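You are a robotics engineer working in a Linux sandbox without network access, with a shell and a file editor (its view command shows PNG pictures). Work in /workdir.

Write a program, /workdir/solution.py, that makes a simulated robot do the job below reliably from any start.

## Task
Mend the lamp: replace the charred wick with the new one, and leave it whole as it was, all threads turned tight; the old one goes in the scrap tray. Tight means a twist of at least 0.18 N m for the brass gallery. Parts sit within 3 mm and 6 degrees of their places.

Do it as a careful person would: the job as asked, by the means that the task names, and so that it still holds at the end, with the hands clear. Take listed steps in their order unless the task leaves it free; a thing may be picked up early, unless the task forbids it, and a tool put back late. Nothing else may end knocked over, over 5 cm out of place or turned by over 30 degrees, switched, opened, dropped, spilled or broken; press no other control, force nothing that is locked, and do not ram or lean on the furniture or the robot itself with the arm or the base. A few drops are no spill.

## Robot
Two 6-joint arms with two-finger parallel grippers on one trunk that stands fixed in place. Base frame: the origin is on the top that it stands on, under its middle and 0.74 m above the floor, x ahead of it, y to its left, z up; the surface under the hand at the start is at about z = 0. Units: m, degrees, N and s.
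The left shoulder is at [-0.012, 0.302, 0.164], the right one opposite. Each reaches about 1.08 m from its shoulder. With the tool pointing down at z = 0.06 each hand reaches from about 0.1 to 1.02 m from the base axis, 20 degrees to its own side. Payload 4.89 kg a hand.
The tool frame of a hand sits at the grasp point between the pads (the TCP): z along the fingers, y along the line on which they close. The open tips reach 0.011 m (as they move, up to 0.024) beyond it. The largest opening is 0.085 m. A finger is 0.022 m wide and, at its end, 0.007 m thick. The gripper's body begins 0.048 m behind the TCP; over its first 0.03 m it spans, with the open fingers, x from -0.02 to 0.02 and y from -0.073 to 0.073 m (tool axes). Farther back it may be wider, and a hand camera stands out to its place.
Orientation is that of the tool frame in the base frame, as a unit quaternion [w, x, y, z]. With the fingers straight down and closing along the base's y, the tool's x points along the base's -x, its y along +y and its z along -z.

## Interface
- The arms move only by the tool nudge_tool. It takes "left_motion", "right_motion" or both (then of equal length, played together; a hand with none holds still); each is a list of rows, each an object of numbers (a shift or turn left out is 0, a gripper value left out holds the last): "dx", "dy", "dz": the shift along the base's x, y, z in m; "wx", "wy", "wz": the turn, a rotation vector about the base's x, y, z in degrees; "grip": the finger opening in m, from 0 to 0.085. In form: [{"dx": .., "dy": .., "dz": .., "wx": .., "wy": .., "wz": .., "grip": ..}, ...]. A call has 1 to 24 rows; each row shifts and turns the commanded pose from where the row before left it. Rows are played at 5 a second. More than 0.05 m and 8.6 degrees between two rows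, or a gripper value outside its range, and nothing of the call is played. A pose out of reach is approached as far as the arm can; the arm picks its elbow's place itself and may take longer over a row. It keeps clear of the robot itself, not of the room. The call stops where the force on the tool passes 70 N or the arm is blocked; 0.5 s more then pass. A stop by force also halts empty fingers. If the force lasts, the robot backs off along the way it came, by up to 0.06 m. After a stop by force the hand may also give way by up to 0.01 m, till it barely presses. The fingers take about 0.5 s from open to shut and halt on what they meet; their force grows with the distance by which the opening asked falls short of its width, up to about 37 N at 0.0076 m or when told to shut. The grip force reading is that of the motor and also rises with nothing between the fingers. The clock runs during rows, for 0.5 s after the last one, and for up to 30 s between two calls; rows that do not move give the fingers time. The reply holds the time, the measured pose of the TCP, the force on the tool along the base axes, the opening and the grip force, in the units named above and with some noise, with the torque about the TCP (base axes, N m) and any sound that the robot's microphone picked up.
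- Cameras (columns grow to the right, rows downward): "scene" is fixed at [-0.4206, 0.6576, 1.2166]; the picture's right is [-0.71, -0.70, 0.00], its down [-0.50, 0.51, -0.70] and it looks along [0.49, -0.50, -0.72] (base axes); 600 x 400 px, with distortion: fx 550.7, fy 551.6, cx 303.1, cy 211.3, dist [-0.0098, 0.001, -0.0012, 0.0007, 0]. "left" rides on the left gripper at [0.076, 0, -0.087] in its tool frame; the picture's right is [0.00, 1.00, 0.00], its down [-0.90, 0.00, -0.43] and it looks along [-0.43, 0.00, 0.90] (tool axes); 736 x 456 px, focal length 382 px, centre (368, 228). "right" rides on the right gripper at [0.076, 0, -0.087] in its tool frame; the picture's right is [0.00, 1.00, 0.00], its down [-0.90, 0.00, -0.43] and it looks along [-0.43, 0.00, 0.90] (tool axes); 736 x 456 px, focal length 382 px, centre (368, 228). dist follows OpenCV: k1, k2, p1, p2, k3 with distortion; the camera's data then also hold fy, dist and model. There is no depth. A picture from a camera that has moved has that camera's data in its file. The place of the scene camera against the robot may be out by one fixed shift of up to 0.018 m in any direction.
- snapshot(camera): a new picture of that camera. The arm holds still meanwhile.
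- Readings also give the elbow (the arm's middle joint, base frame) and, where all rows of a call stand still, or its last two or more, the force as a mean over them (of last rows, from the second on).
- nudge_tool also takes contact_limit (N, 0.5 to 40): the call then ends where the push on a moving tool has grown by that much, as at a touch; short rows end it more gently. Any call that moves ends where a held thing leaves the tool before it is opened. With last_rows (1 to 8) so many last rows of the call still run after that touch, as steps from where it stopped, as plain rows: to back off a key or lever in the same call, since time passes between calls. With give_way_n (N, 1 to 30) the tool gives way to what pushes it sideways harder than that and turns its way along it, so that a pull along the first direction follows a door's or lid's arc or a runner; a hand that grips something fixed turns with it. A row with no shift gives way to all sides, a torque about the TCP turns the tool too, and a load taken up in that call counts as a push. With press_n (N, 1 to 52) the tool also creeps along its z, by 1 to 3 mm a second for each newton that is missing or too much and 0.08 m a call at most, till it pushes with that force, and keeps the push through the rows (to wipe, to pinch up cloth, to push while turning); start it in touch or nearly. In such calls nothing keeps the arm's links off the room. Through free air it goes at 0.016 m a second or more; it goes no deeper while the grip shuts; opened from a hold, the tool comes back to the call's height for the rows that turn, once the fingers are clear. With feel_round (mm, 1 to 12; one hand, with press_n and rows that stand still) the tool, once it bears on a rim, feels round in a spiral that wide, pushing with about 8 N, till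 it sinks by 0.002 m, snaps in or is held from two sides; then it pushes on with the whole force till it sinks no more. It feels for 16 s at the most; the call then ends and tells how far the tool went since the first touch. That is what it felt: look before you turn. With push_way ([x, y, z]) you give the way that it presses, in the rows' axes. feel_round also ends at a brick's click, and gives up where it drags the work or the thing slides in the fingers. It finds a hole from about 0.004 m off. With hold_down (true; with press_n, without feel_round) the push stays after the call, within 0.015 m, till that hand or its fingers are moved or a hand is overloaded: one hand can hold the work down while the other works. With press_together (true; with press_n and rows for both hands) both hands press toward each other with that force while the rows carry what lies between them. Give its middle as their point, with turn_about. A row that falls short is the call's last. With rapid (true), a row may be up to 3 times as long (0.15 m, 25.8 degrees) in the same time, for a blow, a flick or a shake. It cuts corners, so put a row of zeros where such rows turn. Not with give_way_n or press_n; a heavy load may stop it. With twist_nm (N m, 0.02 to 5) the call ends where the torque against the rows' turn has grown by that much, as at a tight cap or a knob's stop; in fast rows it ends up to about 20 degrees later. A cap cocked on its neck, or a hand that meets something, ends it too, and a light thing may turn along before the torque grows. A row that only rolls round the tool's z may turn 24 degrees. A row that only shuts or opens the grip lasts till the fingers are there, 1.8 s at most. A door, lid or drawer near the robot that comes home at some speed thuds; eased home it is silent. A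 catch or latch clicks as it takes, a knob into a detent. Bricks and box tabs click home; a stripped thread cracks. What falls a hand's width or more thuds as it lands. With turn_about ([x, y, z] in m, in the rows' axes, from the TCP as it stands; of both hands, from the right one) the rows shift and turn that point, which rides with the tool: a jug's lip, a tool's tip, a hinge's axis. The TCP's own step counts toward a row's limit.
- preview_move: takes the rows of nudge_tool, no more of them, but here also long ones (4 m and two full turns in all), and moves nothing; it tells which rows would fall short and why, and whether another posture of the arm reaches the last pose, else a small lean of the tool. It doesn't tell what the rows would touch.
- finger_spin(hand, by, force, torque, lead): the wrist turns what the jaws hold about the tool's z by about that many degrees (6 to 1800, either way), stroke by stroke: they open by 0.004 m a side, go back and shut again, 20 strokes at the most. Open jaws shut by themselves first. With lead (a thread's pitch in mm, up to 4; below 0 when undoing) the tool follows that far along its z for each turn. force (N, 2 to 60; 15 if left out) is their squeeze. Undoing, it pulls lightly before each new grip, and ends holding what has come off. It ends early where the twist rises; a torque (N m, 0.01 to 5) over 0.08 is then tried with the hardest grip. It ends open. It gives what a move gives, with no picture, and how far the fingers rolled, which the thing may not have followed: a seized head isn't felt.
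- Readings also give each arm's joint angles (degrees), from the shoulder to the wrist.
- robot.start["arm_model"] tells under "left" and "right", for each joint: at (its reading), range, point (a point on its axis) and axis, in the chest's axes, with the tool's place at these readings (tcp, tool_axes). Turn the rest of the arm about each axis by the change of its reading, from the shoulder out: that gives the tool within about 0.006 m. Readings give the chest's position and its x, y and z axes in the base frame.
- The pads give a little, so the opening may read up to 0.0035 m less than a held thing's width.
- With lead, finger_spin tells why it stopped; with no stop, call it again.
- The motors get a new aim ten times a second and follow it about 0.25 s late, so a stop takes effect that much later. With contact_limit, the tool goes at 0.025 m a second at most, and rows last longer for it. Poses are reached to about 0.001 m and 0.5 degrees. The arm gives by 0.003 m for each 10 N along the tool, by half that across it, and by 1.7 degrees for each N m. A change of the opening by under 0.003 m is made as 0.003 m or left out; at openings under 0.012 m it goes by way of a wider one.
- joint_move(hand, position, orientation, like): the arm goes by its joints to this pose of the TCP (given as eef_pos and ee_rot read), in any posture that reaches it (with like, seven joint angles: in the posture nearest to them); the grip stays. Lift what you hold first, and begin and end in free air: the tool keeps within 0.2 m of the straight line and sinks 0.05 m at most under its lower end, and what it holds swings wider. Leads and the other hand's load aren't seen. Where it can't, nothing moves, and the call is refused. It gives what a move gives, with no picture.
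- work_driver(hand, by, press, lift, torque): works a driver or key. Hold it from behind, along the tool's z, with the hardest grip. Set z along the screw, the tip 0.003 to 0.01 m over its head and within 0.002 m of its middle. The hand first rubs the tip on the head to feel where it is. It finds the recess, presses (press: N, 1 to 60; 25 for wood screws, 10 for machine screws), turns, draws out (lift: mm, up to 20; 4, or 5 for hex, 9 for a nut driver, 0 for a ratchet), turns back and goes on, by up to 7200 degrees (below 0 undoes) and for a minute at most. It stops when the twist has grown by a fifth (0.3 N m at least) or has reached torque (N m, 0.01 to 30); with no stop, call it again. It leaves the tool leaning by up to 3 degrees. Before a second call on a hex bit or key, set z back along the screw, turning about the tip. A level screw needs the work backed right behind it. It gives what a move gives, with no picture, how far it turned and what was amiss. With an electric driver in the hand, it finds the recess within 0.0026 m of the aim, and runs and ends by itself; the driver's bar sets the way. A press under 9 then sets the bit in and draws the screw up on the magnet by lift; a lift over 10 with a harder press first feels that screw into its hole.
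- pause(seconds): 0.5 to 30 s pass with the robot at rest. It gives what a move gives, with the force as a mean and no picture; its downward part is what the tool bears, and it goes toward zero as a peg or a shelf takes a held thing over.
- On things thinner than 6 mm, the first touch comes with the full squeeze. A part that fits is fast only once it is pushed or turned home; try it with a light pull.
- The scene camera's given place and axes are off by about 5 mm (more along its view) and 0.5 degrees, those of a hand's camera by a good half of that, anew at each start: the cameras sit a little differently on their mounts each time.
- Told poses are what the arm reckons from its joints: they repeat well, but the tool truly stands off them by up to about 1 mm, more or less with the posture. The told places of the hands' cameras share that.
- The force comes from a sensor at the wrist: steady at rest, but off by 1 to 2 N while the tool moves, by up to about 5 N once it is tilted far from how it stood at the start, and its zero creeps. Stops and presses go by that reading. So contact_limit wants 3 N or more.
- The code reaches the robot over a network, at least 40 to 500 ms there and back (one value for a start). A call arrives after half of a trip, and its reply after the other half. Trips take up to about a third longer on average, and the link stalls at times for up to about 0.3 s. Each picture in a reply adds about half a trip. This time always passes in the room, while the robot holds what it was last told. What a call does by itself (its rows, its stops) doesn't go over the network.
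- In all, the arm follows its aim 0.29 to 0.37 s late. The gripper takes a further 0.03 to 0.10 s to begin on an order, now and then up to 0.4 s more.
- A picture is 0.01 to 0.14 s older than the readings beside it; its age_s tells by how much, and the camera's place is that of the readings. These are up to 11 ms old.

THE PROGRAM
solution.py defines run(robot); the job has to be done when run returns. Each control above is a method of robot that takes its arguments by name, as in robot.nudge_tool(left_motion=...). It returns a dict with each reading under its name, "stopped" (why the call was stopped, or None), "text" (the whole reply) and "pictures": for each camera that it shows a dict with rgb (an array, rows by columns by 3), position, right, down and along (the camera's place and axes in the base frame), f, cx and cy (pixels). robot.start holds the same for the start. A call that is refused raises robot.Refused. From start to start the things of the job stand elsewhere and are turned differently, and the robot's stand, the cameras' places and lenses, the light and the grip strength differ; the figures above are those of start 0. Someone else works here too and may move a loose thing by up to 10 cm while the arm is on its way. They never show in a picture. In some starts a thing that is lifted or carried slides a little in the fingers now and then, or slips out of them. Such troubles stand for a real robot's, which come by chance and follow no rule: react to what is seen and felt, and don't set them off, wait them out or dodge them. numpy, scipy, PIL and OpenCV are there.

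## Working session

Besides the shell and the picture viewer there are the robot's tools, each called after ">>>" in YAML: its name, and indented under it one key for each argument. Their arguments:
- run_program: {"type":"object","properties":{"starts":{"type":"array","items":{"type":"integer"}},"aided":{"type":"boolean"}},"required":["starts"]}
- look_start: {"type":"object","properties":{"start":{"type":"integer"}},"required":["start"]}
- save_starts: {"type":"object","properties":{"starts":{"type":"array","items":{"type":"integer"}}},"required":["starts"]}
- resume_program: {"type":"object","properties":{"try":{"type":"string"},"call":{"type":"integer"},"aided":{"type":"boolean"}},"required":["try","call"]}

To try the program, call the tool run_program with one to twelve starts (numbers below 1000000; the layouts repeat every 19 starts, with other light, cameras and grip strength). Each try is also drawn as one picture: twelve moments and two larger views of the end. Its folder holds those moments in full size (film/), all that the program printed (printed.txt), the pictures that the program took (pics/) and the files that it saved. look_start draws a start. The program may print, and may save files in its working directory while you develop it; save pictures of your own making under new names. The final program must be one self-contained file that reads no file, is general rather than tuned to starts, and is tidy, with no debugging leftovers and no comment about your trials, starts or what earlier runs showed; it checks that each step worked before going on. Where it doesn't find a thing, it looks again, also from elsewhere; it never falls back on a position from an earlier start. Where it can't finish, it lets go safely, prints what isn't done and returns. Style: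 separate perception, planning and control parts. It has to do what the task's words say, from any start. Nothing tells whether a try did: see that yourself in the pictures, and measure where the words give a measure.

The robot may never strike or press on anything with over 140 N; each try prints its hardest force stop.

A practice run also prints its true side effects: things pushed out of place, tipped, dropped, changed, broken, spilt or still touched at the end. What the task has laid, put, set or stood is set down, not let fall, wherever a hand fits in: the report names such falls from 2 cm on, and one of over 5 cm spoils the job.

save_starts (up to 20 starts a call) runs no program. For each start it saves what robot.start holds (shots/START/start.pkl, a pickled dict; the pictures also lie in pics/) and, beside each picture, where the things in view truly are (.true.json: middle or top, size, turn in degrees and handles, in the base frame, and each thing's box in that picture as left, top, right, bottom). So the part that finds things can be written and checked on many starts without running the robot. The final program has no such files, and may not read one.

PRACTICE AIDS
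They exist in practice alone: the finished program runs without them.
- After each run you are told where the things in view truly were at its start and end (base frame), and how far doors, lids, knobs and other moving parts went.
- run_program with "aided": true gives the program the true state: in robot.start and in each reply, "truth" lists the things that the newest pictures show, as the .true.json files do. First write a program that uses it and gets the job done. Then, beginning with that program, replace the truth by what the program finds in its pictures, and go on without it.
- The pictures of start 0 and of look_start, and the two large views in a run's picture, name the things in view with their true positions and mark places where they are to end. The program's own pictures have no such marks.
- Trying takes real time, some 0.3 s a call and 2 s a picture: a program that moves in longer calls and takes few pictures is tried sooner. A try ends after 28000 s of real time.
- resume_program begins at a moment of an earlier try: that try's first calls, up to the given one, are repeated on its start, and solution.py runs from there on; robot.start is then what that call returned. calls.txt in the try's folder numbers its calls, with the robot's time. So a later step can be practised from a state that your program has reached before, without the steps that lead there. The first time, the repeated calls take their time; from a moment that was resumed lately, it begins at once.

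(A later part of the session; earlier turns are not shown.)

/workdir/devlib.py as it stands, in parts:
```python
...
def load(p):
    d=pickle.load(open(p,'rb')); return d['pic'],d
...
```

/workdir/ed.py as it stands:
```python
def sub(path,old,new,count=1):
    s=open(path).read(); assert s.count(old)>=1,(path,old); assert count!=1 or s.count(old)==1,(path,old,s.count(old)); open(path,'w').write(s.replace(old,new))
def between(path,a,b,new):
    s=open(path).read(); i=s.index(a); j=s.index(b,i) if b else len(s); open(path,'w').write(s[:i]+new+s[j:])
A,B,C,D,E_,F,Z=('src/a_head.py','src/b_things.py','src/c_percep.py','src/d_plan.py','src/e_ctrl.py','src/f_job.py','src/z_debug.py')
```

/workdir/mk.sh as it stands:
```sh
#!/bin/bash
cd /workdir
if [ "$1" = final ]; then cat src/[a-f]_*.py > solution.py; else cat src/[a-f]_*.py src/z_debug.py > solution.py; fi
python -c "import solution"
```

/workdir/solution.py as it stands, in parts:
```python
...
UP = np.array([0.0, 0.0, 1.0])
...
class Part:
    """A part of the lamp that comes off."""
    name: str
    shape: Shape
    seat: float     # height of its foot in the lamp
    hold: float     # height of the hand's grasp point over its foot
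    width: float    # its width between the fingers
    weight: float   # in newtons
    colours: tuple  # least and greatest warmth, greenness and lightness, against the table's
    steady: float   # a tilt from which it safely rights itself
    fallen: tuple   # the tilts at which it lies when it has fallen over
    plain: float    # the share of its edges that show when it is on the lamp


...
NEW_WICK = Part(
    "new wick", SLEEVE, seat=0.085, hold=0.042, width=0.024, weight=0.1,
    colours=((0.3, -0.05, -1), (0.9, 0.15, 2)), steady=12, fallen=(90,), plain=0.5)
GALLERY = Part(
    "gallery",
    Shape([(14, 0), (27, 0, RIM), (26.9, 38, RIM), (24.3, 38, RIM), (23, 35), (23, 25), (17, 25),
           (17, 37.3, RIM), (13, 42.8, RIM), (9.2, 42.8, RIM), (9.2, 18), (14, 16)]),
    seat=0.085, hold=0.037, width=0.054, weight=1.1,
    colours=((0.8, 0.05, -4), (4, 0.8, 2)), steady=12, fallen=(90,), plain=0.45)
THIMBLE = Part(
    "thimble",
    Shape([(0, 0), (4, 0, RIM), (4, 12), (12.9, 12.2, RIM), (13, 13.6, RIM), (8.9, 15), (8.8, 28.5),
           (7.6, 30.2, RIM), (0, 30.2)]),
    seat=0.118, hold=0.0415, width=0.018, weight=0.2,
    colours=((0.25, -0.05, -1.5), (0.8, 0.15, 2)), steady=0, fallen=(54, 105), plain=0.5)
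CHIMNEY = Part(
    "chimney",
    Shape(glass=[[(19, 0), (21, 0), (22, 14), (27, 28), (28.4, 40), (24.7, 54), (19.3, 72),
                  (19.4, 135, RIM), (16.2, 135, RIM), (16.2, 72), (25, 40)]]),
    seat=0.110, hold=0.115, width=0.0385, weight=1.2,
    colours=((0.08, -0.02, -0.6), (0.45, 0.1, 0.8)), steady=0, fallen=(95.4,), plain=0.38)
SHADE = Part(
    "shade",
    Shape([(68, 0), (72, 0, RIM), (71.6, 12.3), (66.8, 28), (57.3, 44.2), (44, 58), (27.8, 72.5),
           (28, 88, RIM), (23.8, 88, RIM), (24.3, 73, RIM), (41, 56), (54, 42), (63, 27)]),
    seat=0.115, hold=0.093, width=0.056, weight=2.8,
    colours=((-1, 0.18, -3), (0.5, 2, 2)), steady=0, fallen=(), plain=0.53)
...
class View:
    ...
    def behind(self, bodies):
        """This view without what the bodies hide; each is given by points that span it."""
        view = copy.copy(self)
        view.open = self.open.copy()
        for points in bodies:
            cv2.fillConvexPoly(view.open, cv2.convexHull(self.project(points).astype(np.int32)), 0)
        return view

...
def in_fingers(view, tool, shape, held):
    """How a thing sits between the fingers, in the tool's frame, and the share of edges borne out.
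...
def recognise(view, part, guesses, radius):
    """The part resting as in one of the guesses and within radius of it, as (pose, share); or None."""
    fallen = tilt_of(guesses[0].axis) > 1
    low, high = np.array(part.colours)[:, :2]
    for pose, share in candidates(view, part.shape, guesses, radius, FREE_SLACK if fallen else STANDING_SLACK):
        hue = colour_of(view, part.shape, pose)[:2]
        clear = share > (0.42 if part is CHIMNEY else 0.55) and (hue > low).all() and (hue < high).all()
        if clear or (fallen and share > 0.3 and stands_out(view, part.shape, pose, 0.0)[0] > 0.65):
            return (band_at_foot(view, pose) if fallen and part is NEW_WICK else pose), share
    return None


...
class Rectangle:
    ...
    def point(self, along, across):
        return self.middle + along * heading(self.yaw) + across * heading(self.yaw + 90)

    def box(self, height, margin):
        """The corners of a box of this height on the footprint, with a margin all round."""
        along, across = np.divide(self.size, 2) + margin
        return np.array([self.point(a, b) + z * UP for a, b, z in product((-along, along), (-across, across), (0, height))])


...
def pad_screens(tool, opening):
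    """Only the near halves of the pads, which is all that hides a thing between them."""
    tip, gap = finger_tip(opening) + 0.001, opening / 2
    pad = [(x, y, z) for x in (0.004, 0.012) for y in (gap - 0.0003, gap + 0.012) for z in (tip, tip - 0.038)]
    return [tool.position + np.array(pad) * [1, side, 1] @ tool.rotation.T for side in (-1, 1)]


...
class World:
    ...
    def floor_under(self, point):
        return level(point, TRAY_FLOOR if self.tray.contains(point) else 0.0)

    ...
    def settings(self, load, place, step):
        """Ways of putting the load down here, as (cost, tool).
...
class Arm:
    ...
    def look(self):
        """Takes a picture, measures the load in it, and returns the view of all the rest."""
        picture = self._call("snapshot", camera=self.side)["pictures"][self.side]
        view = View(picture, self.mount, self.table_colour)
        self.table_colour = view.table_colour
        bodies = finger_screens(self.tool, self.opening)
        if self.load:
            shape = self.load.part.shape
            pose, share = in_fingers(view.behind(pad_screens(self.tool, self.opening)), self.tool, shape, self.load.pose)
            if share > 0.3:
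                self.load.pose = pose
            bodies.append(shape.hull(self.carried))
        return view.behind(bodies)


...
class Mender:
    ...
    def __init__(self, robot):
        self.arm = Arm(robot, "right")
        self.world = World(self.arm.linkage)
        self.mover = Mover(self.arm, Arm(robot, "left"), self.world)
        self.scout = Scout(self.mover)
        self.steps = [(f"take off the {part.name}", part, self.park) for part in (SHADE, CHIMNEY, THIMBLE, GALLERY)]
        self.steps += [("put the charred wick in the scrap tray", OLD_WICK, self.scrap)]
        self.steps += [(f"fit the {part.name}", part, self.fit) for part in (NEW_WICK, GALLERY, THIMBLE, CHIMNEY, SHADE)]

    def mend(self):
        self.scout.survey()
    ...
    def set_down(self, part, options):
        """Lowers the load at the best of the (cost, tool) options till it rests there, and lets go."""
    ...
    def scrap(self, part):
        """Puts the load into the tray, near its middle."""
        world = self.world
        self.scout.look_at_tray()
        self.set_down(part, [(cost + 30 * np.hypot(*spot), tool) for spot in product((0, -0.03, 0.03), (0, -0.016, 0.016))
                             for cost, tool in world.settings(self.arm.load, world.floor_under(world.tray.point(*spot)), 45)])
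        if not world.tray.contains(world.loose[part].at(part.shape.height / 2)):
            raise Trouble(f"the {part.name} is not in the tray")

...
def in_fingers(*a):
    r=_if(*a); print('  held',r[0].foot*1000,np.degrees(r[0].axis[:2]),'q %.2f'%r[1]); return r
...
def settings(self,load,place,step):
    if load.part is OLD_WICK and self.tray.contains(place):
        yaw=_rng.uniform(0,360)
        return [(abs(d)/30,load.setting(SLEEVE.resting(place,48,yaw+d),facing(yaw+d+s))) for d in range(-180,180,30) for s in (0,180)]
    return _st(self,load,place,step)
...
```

>>> run_program:
  starts: [97,98,99]
  aided: true

```text
start 97: the program ran to its end; ended at 639 s after 400 calls; force stops 0; side effects: none; picture: runs/027_start97/film.png
truly, at the start (base frame, m): new wick middle [0.224, 0.214, 0.018], turned 58.0 degrees; perforated thimble middle [0.15, 0.1, 0.133], turned -90.0 degrees; glass chimney middle [0.15, 0.1, 0.178], turned -90.0 degrees; green shade middle [0.15, 0.1, 0.159], turned -90.0 degrees; brass gallery middle [0.15, 0.1, 0.107], turned -90.0 degrees; scrap tray top [0.278, -0.103, 0.004], turned -94.0 degrees; leaflet middle [0.406, 0.441, 0.133], turned -89.0 degrees; scrap tray middle [0.278, -0.103, 0.013], turned -94.0 degrees
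truly, at the end (base frame, m): new wick middle [0.149, 0.099, 0.103], turned -101.0 degrees; perforated thimble middle [0.149, 0.098, 0.133], turned -90.0 degrees; glass chimney middle [0.148, 0.099, 0.178], turned -86.0 degrees; green shade middle [0.149, 0.099, 0.159], turned -105.0 degrees; brass gallery middle [0.149, 0.099, 0.107], turned -57.0 degrees; charred wick middle [0.273, -0.105, 0.016], turned 76.0 degrees; scrap tray top [0.278, -0.103, 0.004], turned -94.0 degrees; scrap tray middle [0.278, -0.103, 0.013], turned -94.0 degrees
0 preview every row is in reach
  chose [300. 200. 320.] roll 33 lean 0
   #391 preview every row is in reach
   #392 t=631 n=10 d=[200.   50.    0.1  -0. ] -> [300.7 199.6 320.3] F [0.9, -0.3, -1.1] Tz 0.0 op 0.0853 0.1  
  found charred wick False False
   #394 preview every row is in reach
  chose [480.   0. 320.] roll 58 lean 0
   #395 preview every row is in reach
   #396 t=634 n=12 d=[ 179.9 -199.9   -0.1   -0. ] -> [480.3   0.3 320. ] F [0.9, 0.4, -1.2] Tz 0.01 op 0.0853 0.0  
  found charred wick True (array([ 290.03, -110.49,   16.  ]), array([-0.97,  0.22, -0.  ]))
   #398 preview every row is in reach
  chose [ 338.51 -224.98  420.  ] roll 60 lean 0
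   #399 preview every row is in reach
   #400 t=639 n=14 d=[-141.6  -225.    100.    -18.24] -> [ 338.7 -224.8  419.6] F [1.0, 0.1, -1.4] Tz -0.02 op 0.0853 0.0  
The lamp is mended, and the charred wick is in the scrap tray.
mount [-0.32  2.34 -1.12 -0.06  0.04  0.  ] cpu 45
                                                                                                                                                                                                                                                                                                                                                                                                                                                                                                                                                                                                                                                                                                                                                                                                                                                                                                                                                                                                                                                                                                                                                                                                                                                                                                                                                                                                                                                                                                                                                            
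EVENTS 3 TROUBLES ['stuck thimble', 'stuck thimble']

start 98: the program ran to its end; ended at 622 s after 360 calls; force stops 0; side effects: none; picture: runs/027_start98/film.png
truly, at the start (base frame, m): new wick middle [0.203, 0.273, 0.018], turned 72.0 degrees; glass chimney middle [0.15, 0.1, 0.178], turned -90.0 degrees; green shade middle [0.15, 0.1, 0.159], turned -90.0 degrees; scrap tray top [0.09, -0.191, 0.004], turned -80.0 degrees; leaflet middle [0.411, 0.447, 0.133], turned -93.0 degrees
truly, at the end (base frame, m): new wick middle [0.15, 0.099, 0.103], turned 175.0 degrees; glass chimney middle [0.15, 0.099, 0.178], turned -90.0 degrees; green shade middle [0.15, 0.1, 0.159], turned -91.0 degrees; charred wick middle [0.117, -0.189, 0.016], turned 81.0 degrees; scrap tray top [0.09, -0.191, 0.004], turned -80.0 degrees
9.8 285.2] F [-0.8, 0.3, -1.1] Tz 0.0 op 0.0853 0.1  
  lamp True [149.93  99.89   0.  ] [0.68, 0.23, 0.19]
  top shade (array([0.15, 0.28, 0.36]), '0.2')
>> review
   #353 preview every row is in reach
  chose [  90. -190.  270.] roll 60 lean 0
   #354 preview every row is in reach
   #355 t=617 n=12 d=[ -59.7  -289.4   -15.    -18.18] -> [  89.7 -189.9  269.8] F [-0.3, 0.0, -0.4] Tz 0.02 op 0.0853 0.0  
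  tray True Rectangle(middle=array([ 0.09, -0.19,  0.  ]), yaw=100, size=(0.13, 0.1))
  inplace charred wick True [ 134.37 -189.89   14.49] [-0.99  0.14  0.  ] [0.64, 0.55, 0.38]
   #358 preview every row is in reach
  chose [ 338.41 -224.98  420.  ] roll 60 lean 0
   #359 preview every row is in reach
   #360 t=622 n=15 d=[248.5  -35.   150.   -35.47] -> [ 338.5 -225.3  420.2] F [-0.9, 0.6, -0.7] Tz 0.0 op 0.0853 0.0  
The lamp is mended, and the charred wick is in the scrap tray.
mount [-2.63  0.29 -6.27 -0.43 -0.06 -0.05] cpu 34
                                                                                                                                                                                                                                                                                                                                                                                                                                                                                                                                                                                                                                                                                                                                                                                                                                                                                                                                                                                                                                                                                                                                                                                                                                                                                                                                                                                                                                                                                                                                                            
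EVENTS 3 TROUBLES ['#54 the hand cannot get there']

start 99: the program ran to its end; ended at 718 s after 353 calls; force stops 0; side effects: none; picture: runs/027_start99/film.png
truly, at the start (base frame, m): new wick middle [0.171, 0.035, 0.018], turned 132.0 degrees; glass chimney middle [0.15, -0.1, 0.178], turned -90.0 degrees; green shade middle [0.15, -0.1, 0.159], turned -90.0 degrees; scrap tray top [0.255, -0.281, 0.004], turned -89.0 degrees; leaflet middle [0.469, 0.124, 0.133], turned -98.0 degrees; oil lamp font middle [0.15, -0.1, 0.065], turned -90.0 degrees
truly, at the end (base frame, m): new wick middle [0.149, -0.1, 0.103], turned -29.0 degrees; glass chimney middle [0.149, -0.101, 0.178], turned -90.0 degrees; green shade middle [0.148, -0.1, 0.159], turned -90.0 degrees; charred wick middle [0.248, -0.296, 0.016], turned 47.0 degrees; scrap tray top [0.255, -0.281, 0.004], turned -89.0 degrees; scrap tray middle [0.255, -0.281, 0.013], turned -89.0 degrees; oil lamp font middle [0.148, -0.1, 0.065], turned -91.0 degrees
4  17.3   0.06] -> [ 149.4 -100.3  284.6] F [-0.5, -0.5, 0.7] Tz -0.02 op 0.0847 0.0  
  lamp True [ 148.67 -100.24    0.  ] [0.61, 0.29, 0.23]
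  top shade (array([-0.02,  0.09,  0.08]), '0.0')
>> review
   #346 preview every row is in reach
  chose [ 255. -285.  270.] roll 60 lean 0
   #347 preview every row is in reach
   #348 t=712 n=12 d=[ 106.2 -184.6  -14.9  -50.3] -> [ 254.7 -285.   269.7] F [-0.7, -0.5, 0.5] Tz 0.02 op 0.0847 0.0  
  tray True Rectangle(middle=array([ 0.26, -0.28,  0.  ]), yaw=92, size=(0.13, 0.1))
  inplace charred wick True [ 234.06 -284.28   15.  ] [ 0.74 -0.67  0.01] [0.66, 0.42, 0.33]
   #351 preview every row is in reach
  chose [ 338.51 -225.18  420.  ] roll 60 lean 0
   #352 preview every row is in reach
   #353 t=718 n=11 d=[ 83.5  59.8 150.   11.4] -> [ 338.6 -225.2  419.9] F [-0.4, -0.4, 0.5] Tz 0.01 op 0.0847 0.1  
The lamp is mended, and the charred wick is in the scrap tray.
mount [ 1.43  1.16  2.91 -0.14  0.01 -0.01] cpu 34
                                                                                                                                                                                                                                                                                                                                                                                                                                                                                                                                                                                                                                                                                                                                                                                                                                                                                                                                                                                                                                                                                                                                                                                                                                                                                                                                                                                                                                                                                                                                                            
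EVENTS 3 TROUBLES []
```

```bash
cd /workdir; for s in 97 98 99; do echo == $s; grep -v '^   #' runs/027_start$s/printed.txt | cut -c1-150 | grep -v '^ *$' | sed -n '/>> scrap/,/>> fit new/p; /CROWD/,+3p; />> review/,$p' | grep -v 'lamp True\|^  top\|SLIDE\|roll 60 lean 0' | tr '\n' '|' | sed 's/|>> TOPPLE/\n>> TOPPLE/g; s/  */ /g'; echo; done; grep -B3 -A1 "INSERT thimble" runs/027_start97/printed.txt | cut -c1-220
```

```text
== 97
>> CROWD 2| chose [204.77 304.07 93.01] roll -8 lean 0| held [ 0.5 0.2 93.28] [0.1 0.21] q 0.70| inplace shade True [205.35 304.19 -0.09] [0. 0. 1.] [0.82, 0.3, 0.27]|>> scrap charred wick| held [-0.05 0.51 43.59] [-0.18 -0.16] q 0.83| tray True Rectangle(middle=array([ 0.28, -0.1 , 0. ]), yaw=88, size=(0.13, 0.1))| chose [ 276.98 -110.29 42.22] roll -34 lean 48| held [-0.34 0.18 44.23] [-0.14 -0.32] q 0.75|EVENT #160 t=287 MOVE charred wick [0.26, -0.105, 0.025] -> [0.273, -0.105, 0.016] tilt 90 yaw 116.0->76.0 tcp [ 0.28 -0.11 0.04]| inplace charred wick False [ 246.21 -100.56 12.92] [ 0.71 -0.22 0.67] [0.32, 0.2, 0.13]|>> locate charred wick| found charred wick True (array([ 289.03, -108.88, 14.53]), array([-0.97, 0.23, 0.01]))|>> take new wick| chose [221.04 211.41 42.01] roll -139 lean 0| inplace new wick True [222.6 213.5 0.02] [0. 0. 1.] [0.87, 0.03]| inplace new wick True [222.99 213.6 -0.02] [0. 0. 1.] [0.85, 0.32, 0.27]|>> fit new wick|>> review| tray True Rectangle(middle=array([ 0.28, -0.1 , 0. ]), yaw=88, size=(0.13, 0.1))| inplace charred wick False [ 289.03 -108.88 14.53] [-0.97 0.23 0.01] [0.47, 0.29, 0.29]|>> locate charred wick| found charred wick False False|>> search find | chose [ 274.9 -105.3 200. ] roll 145 lean 0| found charred wick False False| chose [ 274.9 -105.3 200. ] roll -95 lean 0| found charred wick False False|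 chose [ 274.9 -105.3 200. ] roll 25 lean 0| found charred wick False False| chose [200. -50. 320.] roll 41 lean 0| found charred wick False False| chose [100. 150. 320.] roll 18 lean 0| found charred wick False False| chose [300. 200. 320.] roll 33 lean 0| found charred wick False False| chose [480. 0. 320.] roll 58 lean 0| found charred wick True (array([ 290.03, -110.49, 16. ]), array([-0.97, 0.22, -0. ]))|The lamp is mended, and the charred wick is in the scrap tray.|mount [-0.32 2.34 -1.12 -0.06 0.04 0. ] cpu 45|EVENTS 3 TROUBLES ['stuck thimble', 'stuck thimble']|
== 98
>> CROWD 3|TROUBLE the hand cannot get there|>> park shade| chose [324.98 -75.01 93.4 ] roll -5 lean 0|>> scrap charred wick| held [-0.37 0.01 41.61] [0.31 0.27] q 0.82| tray True Rectangle(middle=array([ 0.09, -0.19, 0. ]), yaw=100, size=(0.13, 0.1))| chose [ 122.6 -191.79 40.87] roll -26 lean 48| held [ 0.3 0.09 41.22] [0.4 0.42] q 0.71|EVENT #169 t=312 MOVE charred wick [0.106, -0.187, 0.025] -> [0.117, -0.189, 0.016] tilt 90 yaw 118.0->81.0 tcp [ 0.12 -0.19 0.04]| inplace charred wick False [ 92.81 -183.87 12.92] [ 0.72 -0.19 0.67] [0.4, 0.12, 0.09]|>> locate charred wick| found charred wick True (array([ 133.68, -190.06, 14.77]), array([-0.99, 0.13, 0. ]))|>> take new wick| chose [200.78 278.15 42. ] roll -53 lean 0| inplace new wick True [202.78 274.36 -0.02] [0. 0. 1.] [0.92, 0.04]| inplace new wick True [202.92 274.01 -0.12] [0. 0. 1.] [0.94, 0.25, 0.04]|>> fit new wick|>> review| tray True Rectangle(middle=array([ 0.09, -0.19, 0. ]), yaw=100, size=(0.13, 0.1))| inplace charred wick True [ 134.37 -189.89 14.49] [-0.99 0.14 0. ] [0.64, 0.55, 0.38]|The lamp is mended, and the charred wick is in the scrap tray.|mount [-2.63 0.29 -6.27 -0.43 -0.06 -0.05] cpu 34|EVENTS 3 TROUBLES ['#54 the hand cannot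 get there']|
== 99
>> CROWD 7| chose [187.95 126.8 93.21] roll -3 lean 0| held [-0.19 0.03 93.46] [0.08 0.08] q 0.71| inplace shade True [188.14 127.38 -0.27] [0. 0. 1.] [0.82, 0.29, 0.2]|>> scrap charred wick| held [-0.37 -0.05 43.11] [0.02 0.22] q 0.78| tray True Rectangle(middle=array([ 0.26, -0.28, 0. ]), yaw=92, size=(0.13, 0.1))| chose [ 253.46 -296.99 42.03] roll -17 lean 48| held [-0.16 -0.32 43.01] [0.32 0.32] q 0.71|EVENT #159 t=349 MOVE charred wick [0.24, -0.286, 0.025] -> [0.248, -0.296, 0.016] tilt 90 yaw 114.0->47.0 tcp [ 0.25 -0.3 0.04]| inplace charred wick False [ 228.47 -277.33 12.92] [ 0.59 -0.46 0.67] [0.34, 0.27, 0.22]|>> locate charred wick| found charred wick True (array([ 233.84, -283.75, 15.29]), array([ 0.75, -0.67, 0.01]))|>> take new wick| chose [171.6 34.19 42.01] roll -150 lean 0| inplace new wick True [171.2 35.17 0.02] [0. 0. 1.] [0.77, 0.31, 0.23]| inplace new wick True [171.2 35.42 -0.02] [0. 0. 1.] [0.83, 0.26, 0.22]|>> fit new wick|>> review| tray True Rectangle(middle=array([ 0.26, -0.28, 0. ]), yaw=92, size=(0.13, 0.1))| inplace charred wick True [ 234.06 -284.28 15. ] [ 0.74 -0.67 0.01] [0.66, 0.42, 0.33]|The lamp is mended, and the charred wick is in the scrap tray.|mount [ 1.43 1.16 2.91 -0.14 0.01 -0.01] cpu 34|EVENTS 3 TROUBLES []|
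  held [-0.11  0.14 42.04] [-0.54  0.3 ] q 0.59
   #281 t=486 n=2 d=[0.  0.  6.2 0. ] {'contact_limit': 3.7}-> [148.9  98.5 176. ] F [-0.3, 0.3, -1.4] Tz 0.01 op 0.0175 34.3  
   #282 t=487 n=3 d=[ 0.  0. 16.  0.] -> [148.6  98.2 192.3] F [0.9, 0.2, -1.5] Tz 0.0 op 0.0175 33.8  
  INSERT thimble False 32.3
   #283 preview every row is in reach
--
  held [-0.16  0.3  42.13] [-0.52  0.47] q 0.64
   #290 t=493 n=2 d=[0. 0. 6. 0.] {'contact_limit': 3.7}-> [148.8  98.7 176.4] F [0.3, 0.2, -1.5] Tz 0.0 op 0.0175 34.0  
   #291 t=494 n=3 d=[ 0.  0. 16.  0.] -> [148.9  98.7 192.3] F [0.0, -0.3, -1.0] Tz 0.01 op 0.0175 33.5  
  INSERT thimble False 32.2
   #292 preview every row is in reach
--
  lamp True [148.52  98.34   0.  ] [0.83, 0.28, 0.24]
   #296 t=497 n=2 d=[  1.3  -0.7 -19.2   0. ] -> [149.3  97.9 180.4] F [0.5, 0.1, -0.8] Tz 0.02 op 0.0175 34.3  
   #297 t=500 n=9 d=[  0.    0.  -25.5   0. ] {'contact_limit': 3.5}-> [149.   97.9 160.2] F [0.7, 0.1, 0.2] Tz 0.04 op 0.0175 33.5 stopped in row 9 (right hand): the force on the tool changed by as much as was asked; th
  INSERT thimble True 0.3
   #298 t=501 n=1 d=[0 0 0 0] 0.0315-> [149.   97.8 160.1] F [0.4, 0.1, -0.5] Tz 0.03 op 0.0312 0.1  
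```

```bash
cd /workdir; cat > /tmp/e.py <<'EOF'
from ed import *
sub(C,'''        clear = share > (0.42 if part is CHIMNEY else 0.55) and (hue > low).all() and (hue < high).all()''','''        clear = share > part.plain + 0.04 and (hue > low).all() and (hue < high).all()''')
sub(B,'''    plain: float    # the share of its edges that show when it is on the lamp''','''    plain: float    # the least share of its edges that a picture must show''')
sub(C,'''        return np.array([self.point(a, b) + z * UP for a, b, z in product((-along, along), (-across, across), (0, height))])''','''        corners = product((-along, along), (-across, across), (0.0, height))
        return np.array([self.point(a, b) + z * UP for a, b, z in corners])''')
sub(E_,'''            shape = self.load.part.shape
            pose, share = in_fingers(view.behind(pad_screens(self.tool, self.opening)), self.tool, shape, self.load.pose)
''','''            shape, between_pads = self.load.part.shape, view.behind(pad_screens(self.tool, self.opening))
            pose, share = in_fingers(between_pads, self.tool, shape, self.load.pose)
''')
sub(F,'''        self.steps += [(f"fit the {part.name}", part, self.fit) for part in (NEW_WICK, GALLERY, THIMBLE, CHIMNEY, SHADE)]
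''','''        self.steps += [(f"fit the {part.name}", part, self.fit)
                       for part in (NEW_WICK, GALLERY, THIMBLE, CHIMNEY, SHADE)]
''')
sub(F,'''        self.set_down(part, [(cost + 30 * np.hypot(*spot), tool) for spot in product((0, -0.03, 0.03), (0, -0.016, 0.016))
                             for cost, tool in world.settings(self.arm.load, world.floor_under(world.tray.point(*spot)), 45)])
''','''        spots = [world.tray.point(*offset) for offset in product((0, -0.03, 0.03), (0, -0.016, 0.016))]
        self.set_down(part, [(cost + 30 * np.linalg.norm(spot - world.tray.middle), tool) for spot in spots
                             for cost, tool in world.settings(self.arm.load, world.floor_under(spot), 45)])
''')
EOF
python /tmp/e.py; ./mk.sh final; awk 'length>120{print FILENAME": "FNR": "length}' solution.py; python -m pyflakes solution.py 2>&1 | head; wc solution.py; ./mk.sh
```

```text
solution.py: 1484: 121
python3.13: No module named pyflakes
 1614  9353 80263 solution.py
```

>>> run_program:
  starts: [200,201,202,203,204,205,206,207,208,209]

```text
start 200: the program ran to its end; ended at 673 s after 345 calls; force stops 0; side effects: none; picture: runs/028_start200/film.png
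truly, at the start (base frame, m): new wick middle [0.333, 0.124, 0.018], turned 114.0 degrees; glass chimney middle [0.15, 0.0, 0.178], turned -90.0 degrees; green shade middle [0.15, 0.0, 0.159], turned -90.0 degrees; brass gallery middle [0.15, 0.0, 0.107], turned -90.0 degrees; scrap tray top [0.261, -0.172, 0.004], turned -106.0 degrees; leaflet middle [0.47, 0.313, 0.133], turned -88.0 degrees
truly, at the end (base frame, m): new wick middle [0.148, 0.0, 0.103], turned -126.0 degrees; glass chimney middle [0.148, -0.001, 0.178], turned -89.0 degrees; green shade middle [0.148, -0.001, 0.159], turned -90.0 degrees; charred wick middle [0.26, -0.17, 0.022], turned 150.0 degrees; scrap tray top [0.261, -0.172, 0.004], turned -106.0 degrees; scrap tray middle [0.261, -0.172, 0.013], turned -106.0 degrees
  -0.2  16.7   0.04] -> [148.1  -0.9 284.6] F [-0.2, -0.5, -0.4] Tz -0.01 op 0.0851 0.0  
  lamp True [148.32  -0.71   0.  ] [0.7, 0.25, 0.24]
  top shade (array([ 0.27, -0.07, -0.21]), '0.1')
>> review
   #338 preview every row is in reach
  chose [ 260. -170.  270.] roll 60 lean 0
   #339 preview every row is in reach
   #340 t=667 n=10 d=[ 111.6  -169.3   -14.9   -33.24] -> [ 260.  -170.4  269.7] F [-0.1, -0.2, 0.2] Tz 0.01 op 0.0851 0.0  
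  tray True Rectangle(middle=array([ 0.26, -0.17,  0.  ]), yaw=76, size=(0.13, 0.1))
  inplace charred wick True [ 260.21 -169.74    3.89] [0. 0. 1.] [0.84, 0.32, 0.29]
   #343 preview every row is in reach
  chose [ 338.41 -224.98  420.  ] roll 60 lean 0
   #344 preview every row is in reach
   #345 t=673 n=11 d=[ 78.4  -54.9  150.   -14.82] -> [ 338.5 -225.3  420.1] F [-0.3, -0.4, -0.5] Tz -0.01 op 0.0851 0.1  
The lamp is mended, and the charred wick is in the scrap tray.
mount [ 1.06  2.01 -3.31 -0.32  0.22  0.13] cpu 26
                                                                                                                                                                                                                                                                                                                                                                                                                                                                                                                                                                                                                                                                                                                                                                                                                                                                                                                                                                                                                                                                                                                                                                                                                                                                                                                                                                                                                                                                                                                                                            
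EVENTS 0 TROUBLES []

start 201: the program ran to its end; ended at 648 s after 433 calls; force stops 0; side effects: none; picture: runs/028_start201/film.png
truly, at the start (base frame, m): new wick middle [0.243, 0.173, 0.018], turned 95.0 degrees; glass chimney middle [0.15, 0.0, 0.178], turned -90.0 degrees; green shade middle [0.15, 0.0, 0.159], turned -90.0 degrees; scrap tray top [0.087, -0.211, 0.004], turned -125.0 degrees; leaflet middle [0.457, 0.213, 0.133], turned -102.0 degrees
truly, at the end (base frame, m): new wick middle [0.149, -0.001, 0.103], turned -164.0 degrees; glass chimney middle [0.148, -0.001, 0.178], turned -90.0 degrees; green shade middle [0.149, -0.001, 0.159], turned -89.0 degrees; charred wick middle [0.106, -0.185, 0.022], turned -164.0 degrees; scrap tray top [0.087, -0.211, 0.004], turned -125.0 degrees
48.47  -1.94   0.  ] [0.66, 0.26, 0.25]
  top shade (array([ 0.38, -0.01, -0.05]), '0.1')
>> review
   #426 preview every row is in reach
  chose [  90. -210.  270.] roll 60 lean 0
   #427 preview every row is in reach
   #428 t=643 n=10 d=[ -58.6  -207.9   -15.    -17.05] -> [  89.8 -210.2  270.1] F [0.6, -0.2, 0.4] Tz 0.02 op 0.0851 0.0  
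  tray True Rectangle(middle=array([ 0.09, -0.21,  0.  ]), yaw=56, size=(0.13, 0.1))
  inplace charred wick True [ 106.31 -185.77    3.86] [0. 0. 1.] [0.79, 0.3]
   #431 preview every row is in reach
  chose [ 338.51 -224.98  420.  ] roll 60 lean 0
   #432 preview every row is in reach
   #433 t=648 n=15 d=[248.5 -15.  150.  -30.9] -> [ 338.6 -225.2  420.2] F [0.0, -0.3, 0.1] Tz -0.01 op 0.0851 0.0  
The lamp is mended, and the charred wick is in the scrap tray.
mount [-0.45  0.3  -1.84 -0.27 -0.05 -0.06] cpu 32
                                                                                                                                                                                                                                                                                                                                                                                                                                                                                                                                                                                                                                                                                                                                                                                                                                                                                                                                                                                                                                                                                                                                                                                                                                                                                                                                                                                                                                                                                                                                                            
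EVENTS 0 TROUBLES ['stuck thimble', 'stuck thimble', 'stuck thimble', 'stuck thimble', 'stuck thimble', 'stuck thimble', 'stuck thimble']

start 202: the program ran to its end; ended at 666 s after 381 calls; force stops 0; side effects: none; picture: runs/028_start202/film.png
truly, at the start (base frame, m): new wick middle [0.142, 0.112, 0.018], turned 68.0 degrees; glass chimney middle [0.15, 0.0, 0.178], turned -90.0 degrees; green shade middle [0.15, 0.0, 0.159], turned -90.0 degrees; scrap tray top [0.083, -0.22, 0.004], turned -110.0 degrees
truly, at the end (base frame, m): glass chimney middle [0.149, -0.001, 0.178], turned -89.0 degrees; green shade middle [0.149, -0.001, 0.159], turned -90.0 degrees; charred wick middle [0.085, -0.224, 0.022], turned -29.0 degrees; scrap tray top [0.083, -0.22, 0.004], turned -110.0 degrees
=[ 0.1  -0.4  16.3   0.08] -> [149.1  -0.4 284.8] F [0.0, -0.6, -0.7] Tz -0.04 op 0.085 0.1  
  lamp True [149.27  -0.69   0.  ] [0.64, 0.25, 0.24]
  top shade (array([ 0.01,  0.06, -0.08]), '0.0')
>> review
   #374 preview every row is in reach
  chose [  85. -220.  270.] roll 60 lean 0
   #375 preview every row is in reach
   #376 t=661 n=11 d=[ -64.   -219.4   -15.    -18.56] -> [  85.4 -220.4  269.8] F [0.1, -0.7, 0.6] Tz -0.01 op 0.085 0.0  
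  tray True Rectangle(middle=array([ 0.09, -0.22,  0.  ]), yaw=68, size=(0.13, 0.1))
  inplace charred wick True [  84.7  -224.31    3.8 ] [0. 0. 1.] [0.82, 0.28, 0.1]
   #379 preview every row is in reach
  chose [ 338.51 -224.98  420.  ] roll 60 lean 0
   #380 preview every row is in reach
   #381 t=666 n=15 d=[253.5   -4.9  150.1  -29.43] -> [ 338.9 -224.9  420.1] F [0.4, -0.6, 0.0] Tz -0.02 op 0.085 0.1  
The lamp is mended, and the charred wick is in the scrap tray.
mount [ 1.44 -1.31 -4.38 -0.21 -0.19 -0.06] cpu 29
                                                                                                                                                                                                                                                                                                                                                                                                                                                                                                                                                                                                                                                                                                                                                                                                                                                                                                                                                                                                                                                                                                                                                                                                                                                                                                                                                                                                                                                                                                                                                            
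EVENTS 0 TROUBLES []

start 203: the program ran to its end; ended at 680 s after 367 calls; force stops 0; side effects: none; picture: runs/028_start203/film.png
truly, at the start (base frame, m): new wick middle [0.277, 0.13, 0.018], turned 179.0 degrees; glass chimney middle [0.15, -0.05, 0.178], turned -90.0 degrees; green shade middle [0.15, -0.05, 0.159], turned -90.0 degrees; brass gallery middle [0.15, -0.05, 0.107], turned -90.0 degrees; scrap tray top [0.301, -0.237, 0.004], turned -78.0 degrees; leaflet middle [0.435, 0.148, 0.133], turned -93.0 degrees
truly, at the end (base frame, m): new wick middle [0.15, -0.048, 0.103], turned -81.0 degrees; glass chimney middle [0.149, -0.049, 0.178], turned -89.0 degrees; green shade middle [0.149, -0.048, 0.159], turned -89.0 degrees; brass gallery middle [0.149, -0.049, 0.107], turned -53.0 degrees; charred wick middle [0.299, -0.235, 0.022], turned 156.0 degrees; scrap tray top [0.302, -0.237, 0.004], turned -78.0 degrees; scrap tray middle [0.302, -0.237, 0.013], turned -78.0 degrees; oil lamp font middle [0.149, -0.049, 0.065], turned -90.0 degrees
-> [148.6 -48.4 285. ] F [-0.2, -0.4, 0.3] Tz 0.02 op 0.0851 0.0  
  lamp True [149.26 -48.09   0.  ] [0.62, 0.24, 0.2]
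  top shade (array([0.16, 0.44, 0.34]), '0.1')
>> review
   #360 preview every row is in reach
  chose [ 300. -235.  270.] roll 60 lean 0
   #361 preview every row is in reach
   #362 t=676 n=11 d=[ 151.1  -186.7   -15.    -44.63] -> [ 300.1 -235.1  269.6] F [0.2, 0.0, 0.7] Tz 0.02 op 0.0851 0.1  
  tray True Rectangle(middle=array([ 0.3 , -0.23,  0.  ]), yaw=104, size=(0.13, 0.1))
  inplace charred wick True [ 299.52 -235.03    3.87] [0. 0. 1.] [0.82, 0.25, 0.02]
   #365 preview every row is in reach
  chose [ 338.51 -224.98  420.  ] roll 60 lean 0
   #366 preview every row is in reach
   #367 t=680 n=9 d=[ 38.5   10.   150.1    0.36] -> [ 338.6 -225.1  419.6] F [0.2, 0.3, 0.8] Tz 0.02 op 0.0851 0.0  
The lamp is mended, and the charred wick is in the scrap tray.
mount [ 1.86 -0.34 -0.55 -0.02 -0.07 -0.04] cpu 30
                                                                                                                                                                                                                                                                                                                                                                                                                                                                                                                                                                                                                                                                                                                                                                                                                                                                                                                                                                                                                                                                                                                                                                                                                                                                                                                                                                                                                                                                                                                                                            
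EVENTS 0 TROUBLES ['stuck thimble', 'stuck thimble']

start 204: the program ran to its end; ended at 670 s after 438 calls; force stops 0; side effects: none; picture: runs/028_start204/film.png
truly, at the start (base frame, m): new wick middle [0.001, 0.195, 0.018], turned -7.0 degrees; glass chimney middle [0.15, 0.1, 0.178], turned -90.0 degrees; green shade middle [0.15, 0.1, 0.159], turned -90.0 degrees; scrap tray top [0.084, -0.196, 0.004], turned -121.0 degrees; leaflet middle [0.448, 0.265, 0.133], turned -104.0 degrees
truly, at the end (base frame, m): glass chimney middle [0.148, 0.1, 0.178], turned -90.0 degrees; green shade middle [0.148, 0.1, 0.159], turned -90.0 degrees; charred wick middle [0.1, -0.17, 0.022], turned -171.0 degrees; scrap tray top [0.084, -0.196, 0.004], turned -121.0 degrees
96   0.  ] [0.61, 0.23, 0.19]
  top shade (array([-0.01,  0.17,  0.5 ]), '0.2')
>> review
   #431 preview every row is in reach
  chose [  85. -195.  270.] roll 60 lean 0
   #432 preview every row is in reach
   #433 t=665 n=12 d=[ -62.6  -294.4   -15.1   -18.34] -> [  85.6 -194.5  269.8] F [-0.1, 0.1, -0.2] Tz 0.03 op 0.0852 0.1  
  tray True Rectangle(middle=array([ 0.09, -0.19,  0.  ]), yaw=60, size=(0.13, 0.1))
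  inplace charred wick True [  99.43 -169.54    3.88] [0. 0. 1.] [0.89, 0.22]
   #436 preview every row is in reach
  chose [ 338.41 -224.88  420.  ] roll 60 lean 0
   #437 preview every row is in reach
   #438 t=670 n=15 d=[253.3  -30.   150.   -35.55] -> [ 338.6 -225.2  420. ] F [-0.4, 0.0, -0.3] Tz 0.01 op 0.0852 0.1  
The lamp is mended, and the charred wick is in the scrap tray.
mount [-0.42  3.36 -0.7  -0.11  0.22  0.12] cpu 32
                                                                                                                                                                                                                                                                                                                                                                                                                                                                                                                                                                                                                                                                                                                                                                                                                                                                                                                                                                                                                                                                                                                                                                                                                                                                                                                                                                                                                                                                                                                                                            
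EVENTS 0 TROUBLES ['#200 the fingers did not shut on the new wick', '#235 the new wick does not sit right', 'stuck thimble', 'stuck thimble']

start 205: the program ran to its end; ended at 667 s after 365 calls; force stops 0; side effects: none; picture: runs/028_start205/film.png
truly, at the start (base frame, m): new wick middle [0.171, 0.179, 0.018], turned -125.0 degrees; glass chimney middle [0.15, 0.05, 0.178], turned -90.0 degrees; green shade middle [0.15, 0.05, 0.159], turned -90.0 degrees; scrap tray top [0.148, -0.177, 0.004], turned -95.0 degrees; leaflet middle [0.482, 0.333, 0.133], turned -89.0 degrees
truly, at the end (base frame, m): new wick middle [0.15, 0.05, 0.103], turned 73.0 degrees; glass chimney middle [0.151, 0.05, 0.178], turned -90.0 degrees; green shade middle [0.15, 0.051, 0.159], turned -90.0 degrees; charred wick middle [0.149, -0.175, 0.022], turned 147.0 degrees; scrap tray top [0.148, -0.177, 0.004], turned -95.0 degrees
] -> [149.9  50.  285.5] F [0.2, -0.3, -0.7] Tz 0.0 op 0.0852 0.1  
  lamp True [149.69  50.7    0.  ] [0.49, 0.29, 0.26]
  top shade (array([0.1 , 0.22, 0.21]), '0.2')
>> review
   #358 preview every row is in reach
  chose [ 150. -175.  270.] roll 60 lean 0
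   #359 preview every row is in reach
   #360 t=662 n=11 d=[   0.1  -225.    -15.1   -23.94] -> [ 149.9 -174.4  270.1] F [0.4, -0.4, -0.2] Tz 0.0 op 0.0852 0.0  
  tray True Rectangle(middle=array([ 0.15, -0.17,  0.  ]), yaw=84, size=(0.13, 0.1))
  inplace charred wick True [ 149.93 -174.84    3.89] [0. 0. 1.] [0.56, 0.26]
   #363 preview every row is in reach
  chose [ 338.51 -224.98  420.  ] roll 60 lean 0
   #364 preview every row is in reach
   #365 t=667 n=13 d=[188.5  -50.1  150.   -27.15] -> [ 338.4 -225.2  420.4] F [0.3, -0.1, -0.2] Tz -0.01 op 0.0852 0.1  
The lamp is mended, and the charred wick is in the scrap tray.
mount [-0.47  0.8   4.25 -0.33 -0.01  0.01] cpu 31
                                                                                                                                                                                                                                                                                                                                                                                                                                                                                                                                                                                                                                                                                                                                                                                                                                                                                                                                                                                                                                                                                                                                                                                                                                                                                                                                                                                                                                                                                                                                                            
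EVENTS 0 TROUBLES ['stuck thimble', 'stuck thimble']

start 206: the program ran to its end; ended at 746 s after 355 calls; force stops 0; side effects: none; picture: runs/028_start206/film.png
truly, at the start (base frame, m): new wick middle [0.303, -0.018, 0.018], turned -85.0 degrees; glass chimney middle [0.15, 0.05, 0.178], turned -90.0 degrees; green shade middle [0.15, 0.05, 0.159], turned -90.0 degrees; scrap tray top [0.201, -0.174, 0.004], turned -107.0 degrees; leaflet middle [0.357, 0.436, 0.133], turned -91.0 degrees
truly, at the end (base frame, m): new wick middle [0.149, 0.05, 0.103], turned -83.0 degrees; glass chimney middle [0.148, 0.05, 0.178], turned -83.0 degrees; green shade middle [0.149, 0.051, 0.159], turned -94.0 degrees; charred wick middle [0.199, -0.175, 0.022], turned 141.0 degrees; scrap tray top [0.201, -0.174, 0.004], turned -107.0 degrees; scrap tray middle [0.201, -0.174, 0.013], turned -107.0 degrees
=2 d=[ 0.3  -0.1  14.7  -0.01] -> [148.2  49.4 285. ] F [-0.2, 0.4, -0.7] Tz -0.01 op 0.0852 0.0  
  lamp True [148.57  50.29   0.  ] [0.6, 0.25, 0.19]
  top shade (array([0.19, 0.72, 0.15]), '0.0')
>> review
   #348 preview every row is in reach
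  chose [ 200. -175.  270.] roll 60 lean 0
   #349 preview every row is in reach
   #350 t=740 n=11 d=[  51.5  -224.9   -15.    -31.15] -> [ 200.2 -175.2  270. ] F [-0.3, -0.1, 0.1] Tz -0.02 op 0.0852 0.1  
  tray True Rectangle(middle=array([ 0.2 , -0.17,  0.  ]), yaw=72, size=(0.13, 0.1))
  inplace charred wick True [ 199.41 -174.52    3.87] [0. 0. 1.] [0.88, 0.35]
   #353 preview every row is in reach
  chose [ 338.41 -224.98  420.  ] roll 60 lean 0
   #354 preview every row is in reach
   #355 t=746 n=12 d=[138.4  -49.9  150.   -20.11] -> [ 338.8 -224.7  420.6] F [-1.0, 0.9, -0.1] Tz -0.02 op 0.0852 0.1  
The lamp is mended, and the charred wick is in the scrap tray.
mount [ 2.07  2.09 -4.68 -0.6   0.2   0.13] cpu 28
                                                                                                                                                                                                                                                                                                                                                                                                                                                                                                                                                                                                                                                                                                                                                                                                                                                                                                                                                                                                                                                                                                                                                                                                                                                                                                                                                                                                                                                                                                                                                            
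EVENTS 0 TROUBLES []

start 207: the program ran to its end; ended at 676 s after 380 calls; force stops 0; side effects: none; picture: runs/028_start207/film.png
truly, at the start (base frame, m): glass chimney middle [0.15, 0.1, 0.178], turned -90.0 degrees; green shade middle [0.15, 0.1, 0.159], turned -90.0 degrees; scrap tray top [0.085, -0.183, 0.004], turned -84.0 degrees; leaflet middle [0.397, 0.399, 0.133], turned -81.0 degrees; oil lamp font middle [0.15, 0.1, 0.065], turned -90.0 degrees
truly, at the end (base frame, m): new wick middle [0.15, 0.099, 0.103], turned 89.0 degrees; glass chimney middle [0.15, 0.099, 0.178], turned -90.0 degrees; green shade middle [0.15, 0.1, 0.159], turned -90.0 degrees; charred wick middle [0.082, -0.154, 0.022], turned 54.0 degrees; scrap tray top [0.085, -0.183, 0.004], turned -84.0 degrees
 [150.   98.3 285.3] F [-0.7, 0.2, -1.0] Tz 0.02 op 0.0853 0.0  
  lamp True [150.28  98.69   0.  ] [0.52, 0.24, 0.23]
  top shade (array([0.16, 0.07, 0.29]), '0.4')
>> review
   #373 preview every row is in reach
  chose [  85. -185.  270.] roll 60 lean 0
   #374 preview every row is in reach
   #375 t=670 n=12 d=[ -64.7  -283.7   -15.1   -16.08] -> [  85.7 -184.8  269.7] F [-0.2, 0.1, 0.1] Tz 0.04 op 0.0853 0.0  
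  tray True Rectangle(middle=array([ 0.09, -0.18,  0.  ]), yaw=96, size=(0.13, 0.1))
  inplace charred wick True [  82.65 -154.38    3.85] [0. 0. 1.] [0.8, 0.29]
   #378 preview every row is in reach
  chose [ 338.41 -224.98  420.  ] roll 60 lean 0
   #379 preview every row is in reach
   #380 t=676 n=15 d=[253.2  -40.   150.1  -37.61] -> [ 338.4 -225.1  420. ] F [-0.6, 0.7, 0.0] Tz 0.03 op 0.0853 0.1  
The lamp is mended, and the charred wick is in the scrap tray.
mount [ 1.64  0.7   2.38 -0.04 -0.09 -0.07] cpu 28
                                                                                                                                                                                                                                                                                                                                                                                                                                                                                                                                                                                                                                                                                                                                                                                                                                                                                                                                                                                                                                                                                                                                                                                                                                                                                                                                                                                                                                                                                                                                                            
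EVENTS 0 TROUBLES ['#196 the new wick does not sit right']

start 208: the program ran to its end; ended at 865 s after 453 calls; force stops 0; side effects: none; picture: runs/028_start208/film.png
truly, at the start (base frame, m): new wick middle [0.14, 0.224, 0.018], turned 83.0 degrees; glass chimney middle [0.15, 0.1, 0.178], turned -90.0 degrees; green shade middle [0.15, 0.1, 0.159], turned -90.0 degrees; scrap tray top [0.242, -0.18, 0.004], turned -121.0 degrees; oil lamp font middle [0.15, 0.1, 0.065], turned -90.0 degrees; leaflet middle [0.423, 0.359, 0.133], turned -93.0 degrees
truly, at the end (base frame, m): new wick middle [0.148, 0.098, 0.103], turned 104.0 degrees; perforated thimble middle [0.454, -0.36, 0.015], turned -169.0 degrees; glass chimney middle [0.429, -0.255, 0.068], turned 144.0 degrees; green shade middle [0.445, -0.03, 0.044], turned 174.0 degrees; brass gallery middle [0.148, 0.099, 0.107], turned -53.0 degrees; charred wick middle [0.239, -0.18, 0.022], turned 99.0 degrees; scrap tray top [0.242, -0.18, 0.004], turned -121.0 degrees; scrap tray middle [0.242, -0.18, 0.013], turned -121.0 degrees
   42.9] F [0.2, -0.2, 0.5] Tz 0.02 op 0.0221 0.0  
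   #450 t=860 n=12 d=[ 0.1  0.5 60.   0. ] {'contact_limit': 8.0}-> [ 454.2 -357.9  101.2] F [0.5, -0.3, 0.2] Tz 0.0 op 0.0221 0.0  
   #451 preview every row is in reach
  chose [ 338.41 -224.98  420.  ] roll 60 lean 0
   #452 preview every row is in reach
   #453 t=865 n=17 d=[-115.8   132.8   318.4    11.79] -> [ 338.5 -224.9  419.9] F [0.8, 0.1, 0.4] Tz 0.0 op 0.0221 0.1  
Not done: fit the thimble; fit the chimney; fit the shade.
mount [ 1.94  0.44  4.14 -0.    0.1   0.07] cpu 33
                                                                                                                                                                                                                                                                                                                                                                                                                                                                                                                                                                                                                                                                                                                                                                                                                                                                                                                                                                                                                                                                                                                                                                                                                                                                                                                                                                                                                                                                                                                                                            
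EVENTS 0 TROUBLES ['#290 the fingers did not shut on the thimble', '#311 the fingers did not shut on the thimble', '#325 the fingers did not shut on the thimble', '#356 the fingers did not shut on the thimble', '#379 the fingers did not shut on the thimble', '#392 the fingers did not shut on the thimble', '#405 the fingers did not shut on the thimble', '#448 the fingers did not shut on the thimble', '#448 there were too many setbacks with the thimble']

start 209: the program ran to its end; ended at 704 s after 380 calls; force stops 0; side effects: none; picture: runs/028_start209/film.png
truly, at the start (base frame, m): new wick middle [0.015, 0.099, 0.018], turned -57.0 degrees; glass chimney middle [0.15, -0.05, 0.178], turned -90.0 degrees; green shade middle [0.15, -0.05, 0.159], turned -90.0 degrees; brass gallery middle [0.15, -0.05, 0.107], turned -90.0 degrees; scrap tray top [0.273, -0.262, 0.004], turned -114.0 degrees; leaflet middle [0.395, 0.311, 0.133], turned -73.0 degrees
truly, at the end (base frame, m): glass chimney middle [0.148, -0.049, 0.178], turned -90.0 degrees; green shade middle [0.149, -0.048, 0.159], turned -89.0 degrees; charred wick middle [0.274, -0.259, 0.022], turned 111.0 degrees; scrap tray top [0.273, -0.262, 0.004], turned -114.0 degrees; scrap tray middle [0.273, -0.262, 0.013], turned -114.0 degrees; oil lamp font middle [0.148, -0.049, 0.065], turned -92.0 degrees
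0.5  16.5   0.09] -> [148.5 -48.7 284.6] F [0.5, 0.6, -0.3] Tz -0.02 op 0.0853 0.0  
  lamp True [148.99 -48.77   0.  ] [0.6, 0.28, 0.23]
  top shade (array([0.37, 0.46, 0.43]), '0.2')
>> review
   #373 preview every row is in reach
  chose [ 275. -260.  270.] roll 60 lean 0
   #374 preview every row is in reach
   #375 t=699 n=12 d=[ 126.4  -211.1   -14.9   -49.37] -> [ 275.4 -259.7  269.8] F [0.1, 0.2, -0.2] Tz 0.01 op 0.0853 0.0  
  tray True Rectangle(middle=array([ 0.28, -0.26,  0.  ]), yaw=64, size=(0.13, 0.1))
  inplace charred wick True [ 274.55 -259.69    3.82] [0. 0. 1.] [0.82, 0.25]
   #378 preview every row is in reach
  chose [ 338.41 -225.08  420.  ] roll 60 lean 0
   #379 preview every row is in reach
   #380 t=704 n=10 d=[ 63.3   34.8  150.     5.07] -> [ 338.5 -225.1  419.3] F [0.1, -0.3, -0.5] Tz -0.01 op 0.0853 0.0  
The lamp is mended, and the charred wick is in the scrap tray.
mount [-0.44 -0.3   3.45  0.23 -0.14 -0.03] cpu 29
                                                                                                                                                                                                                                                                                                                                                                                                                                                                                                                                                                                                                                                                                                                                                                                                                                                                                                                                                                                                                                                                                                                                                                                                                                                                                                                                                                                                                                                                                              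                                                              
EVENTS 0 TROUBLES ['stuck new wick']
```

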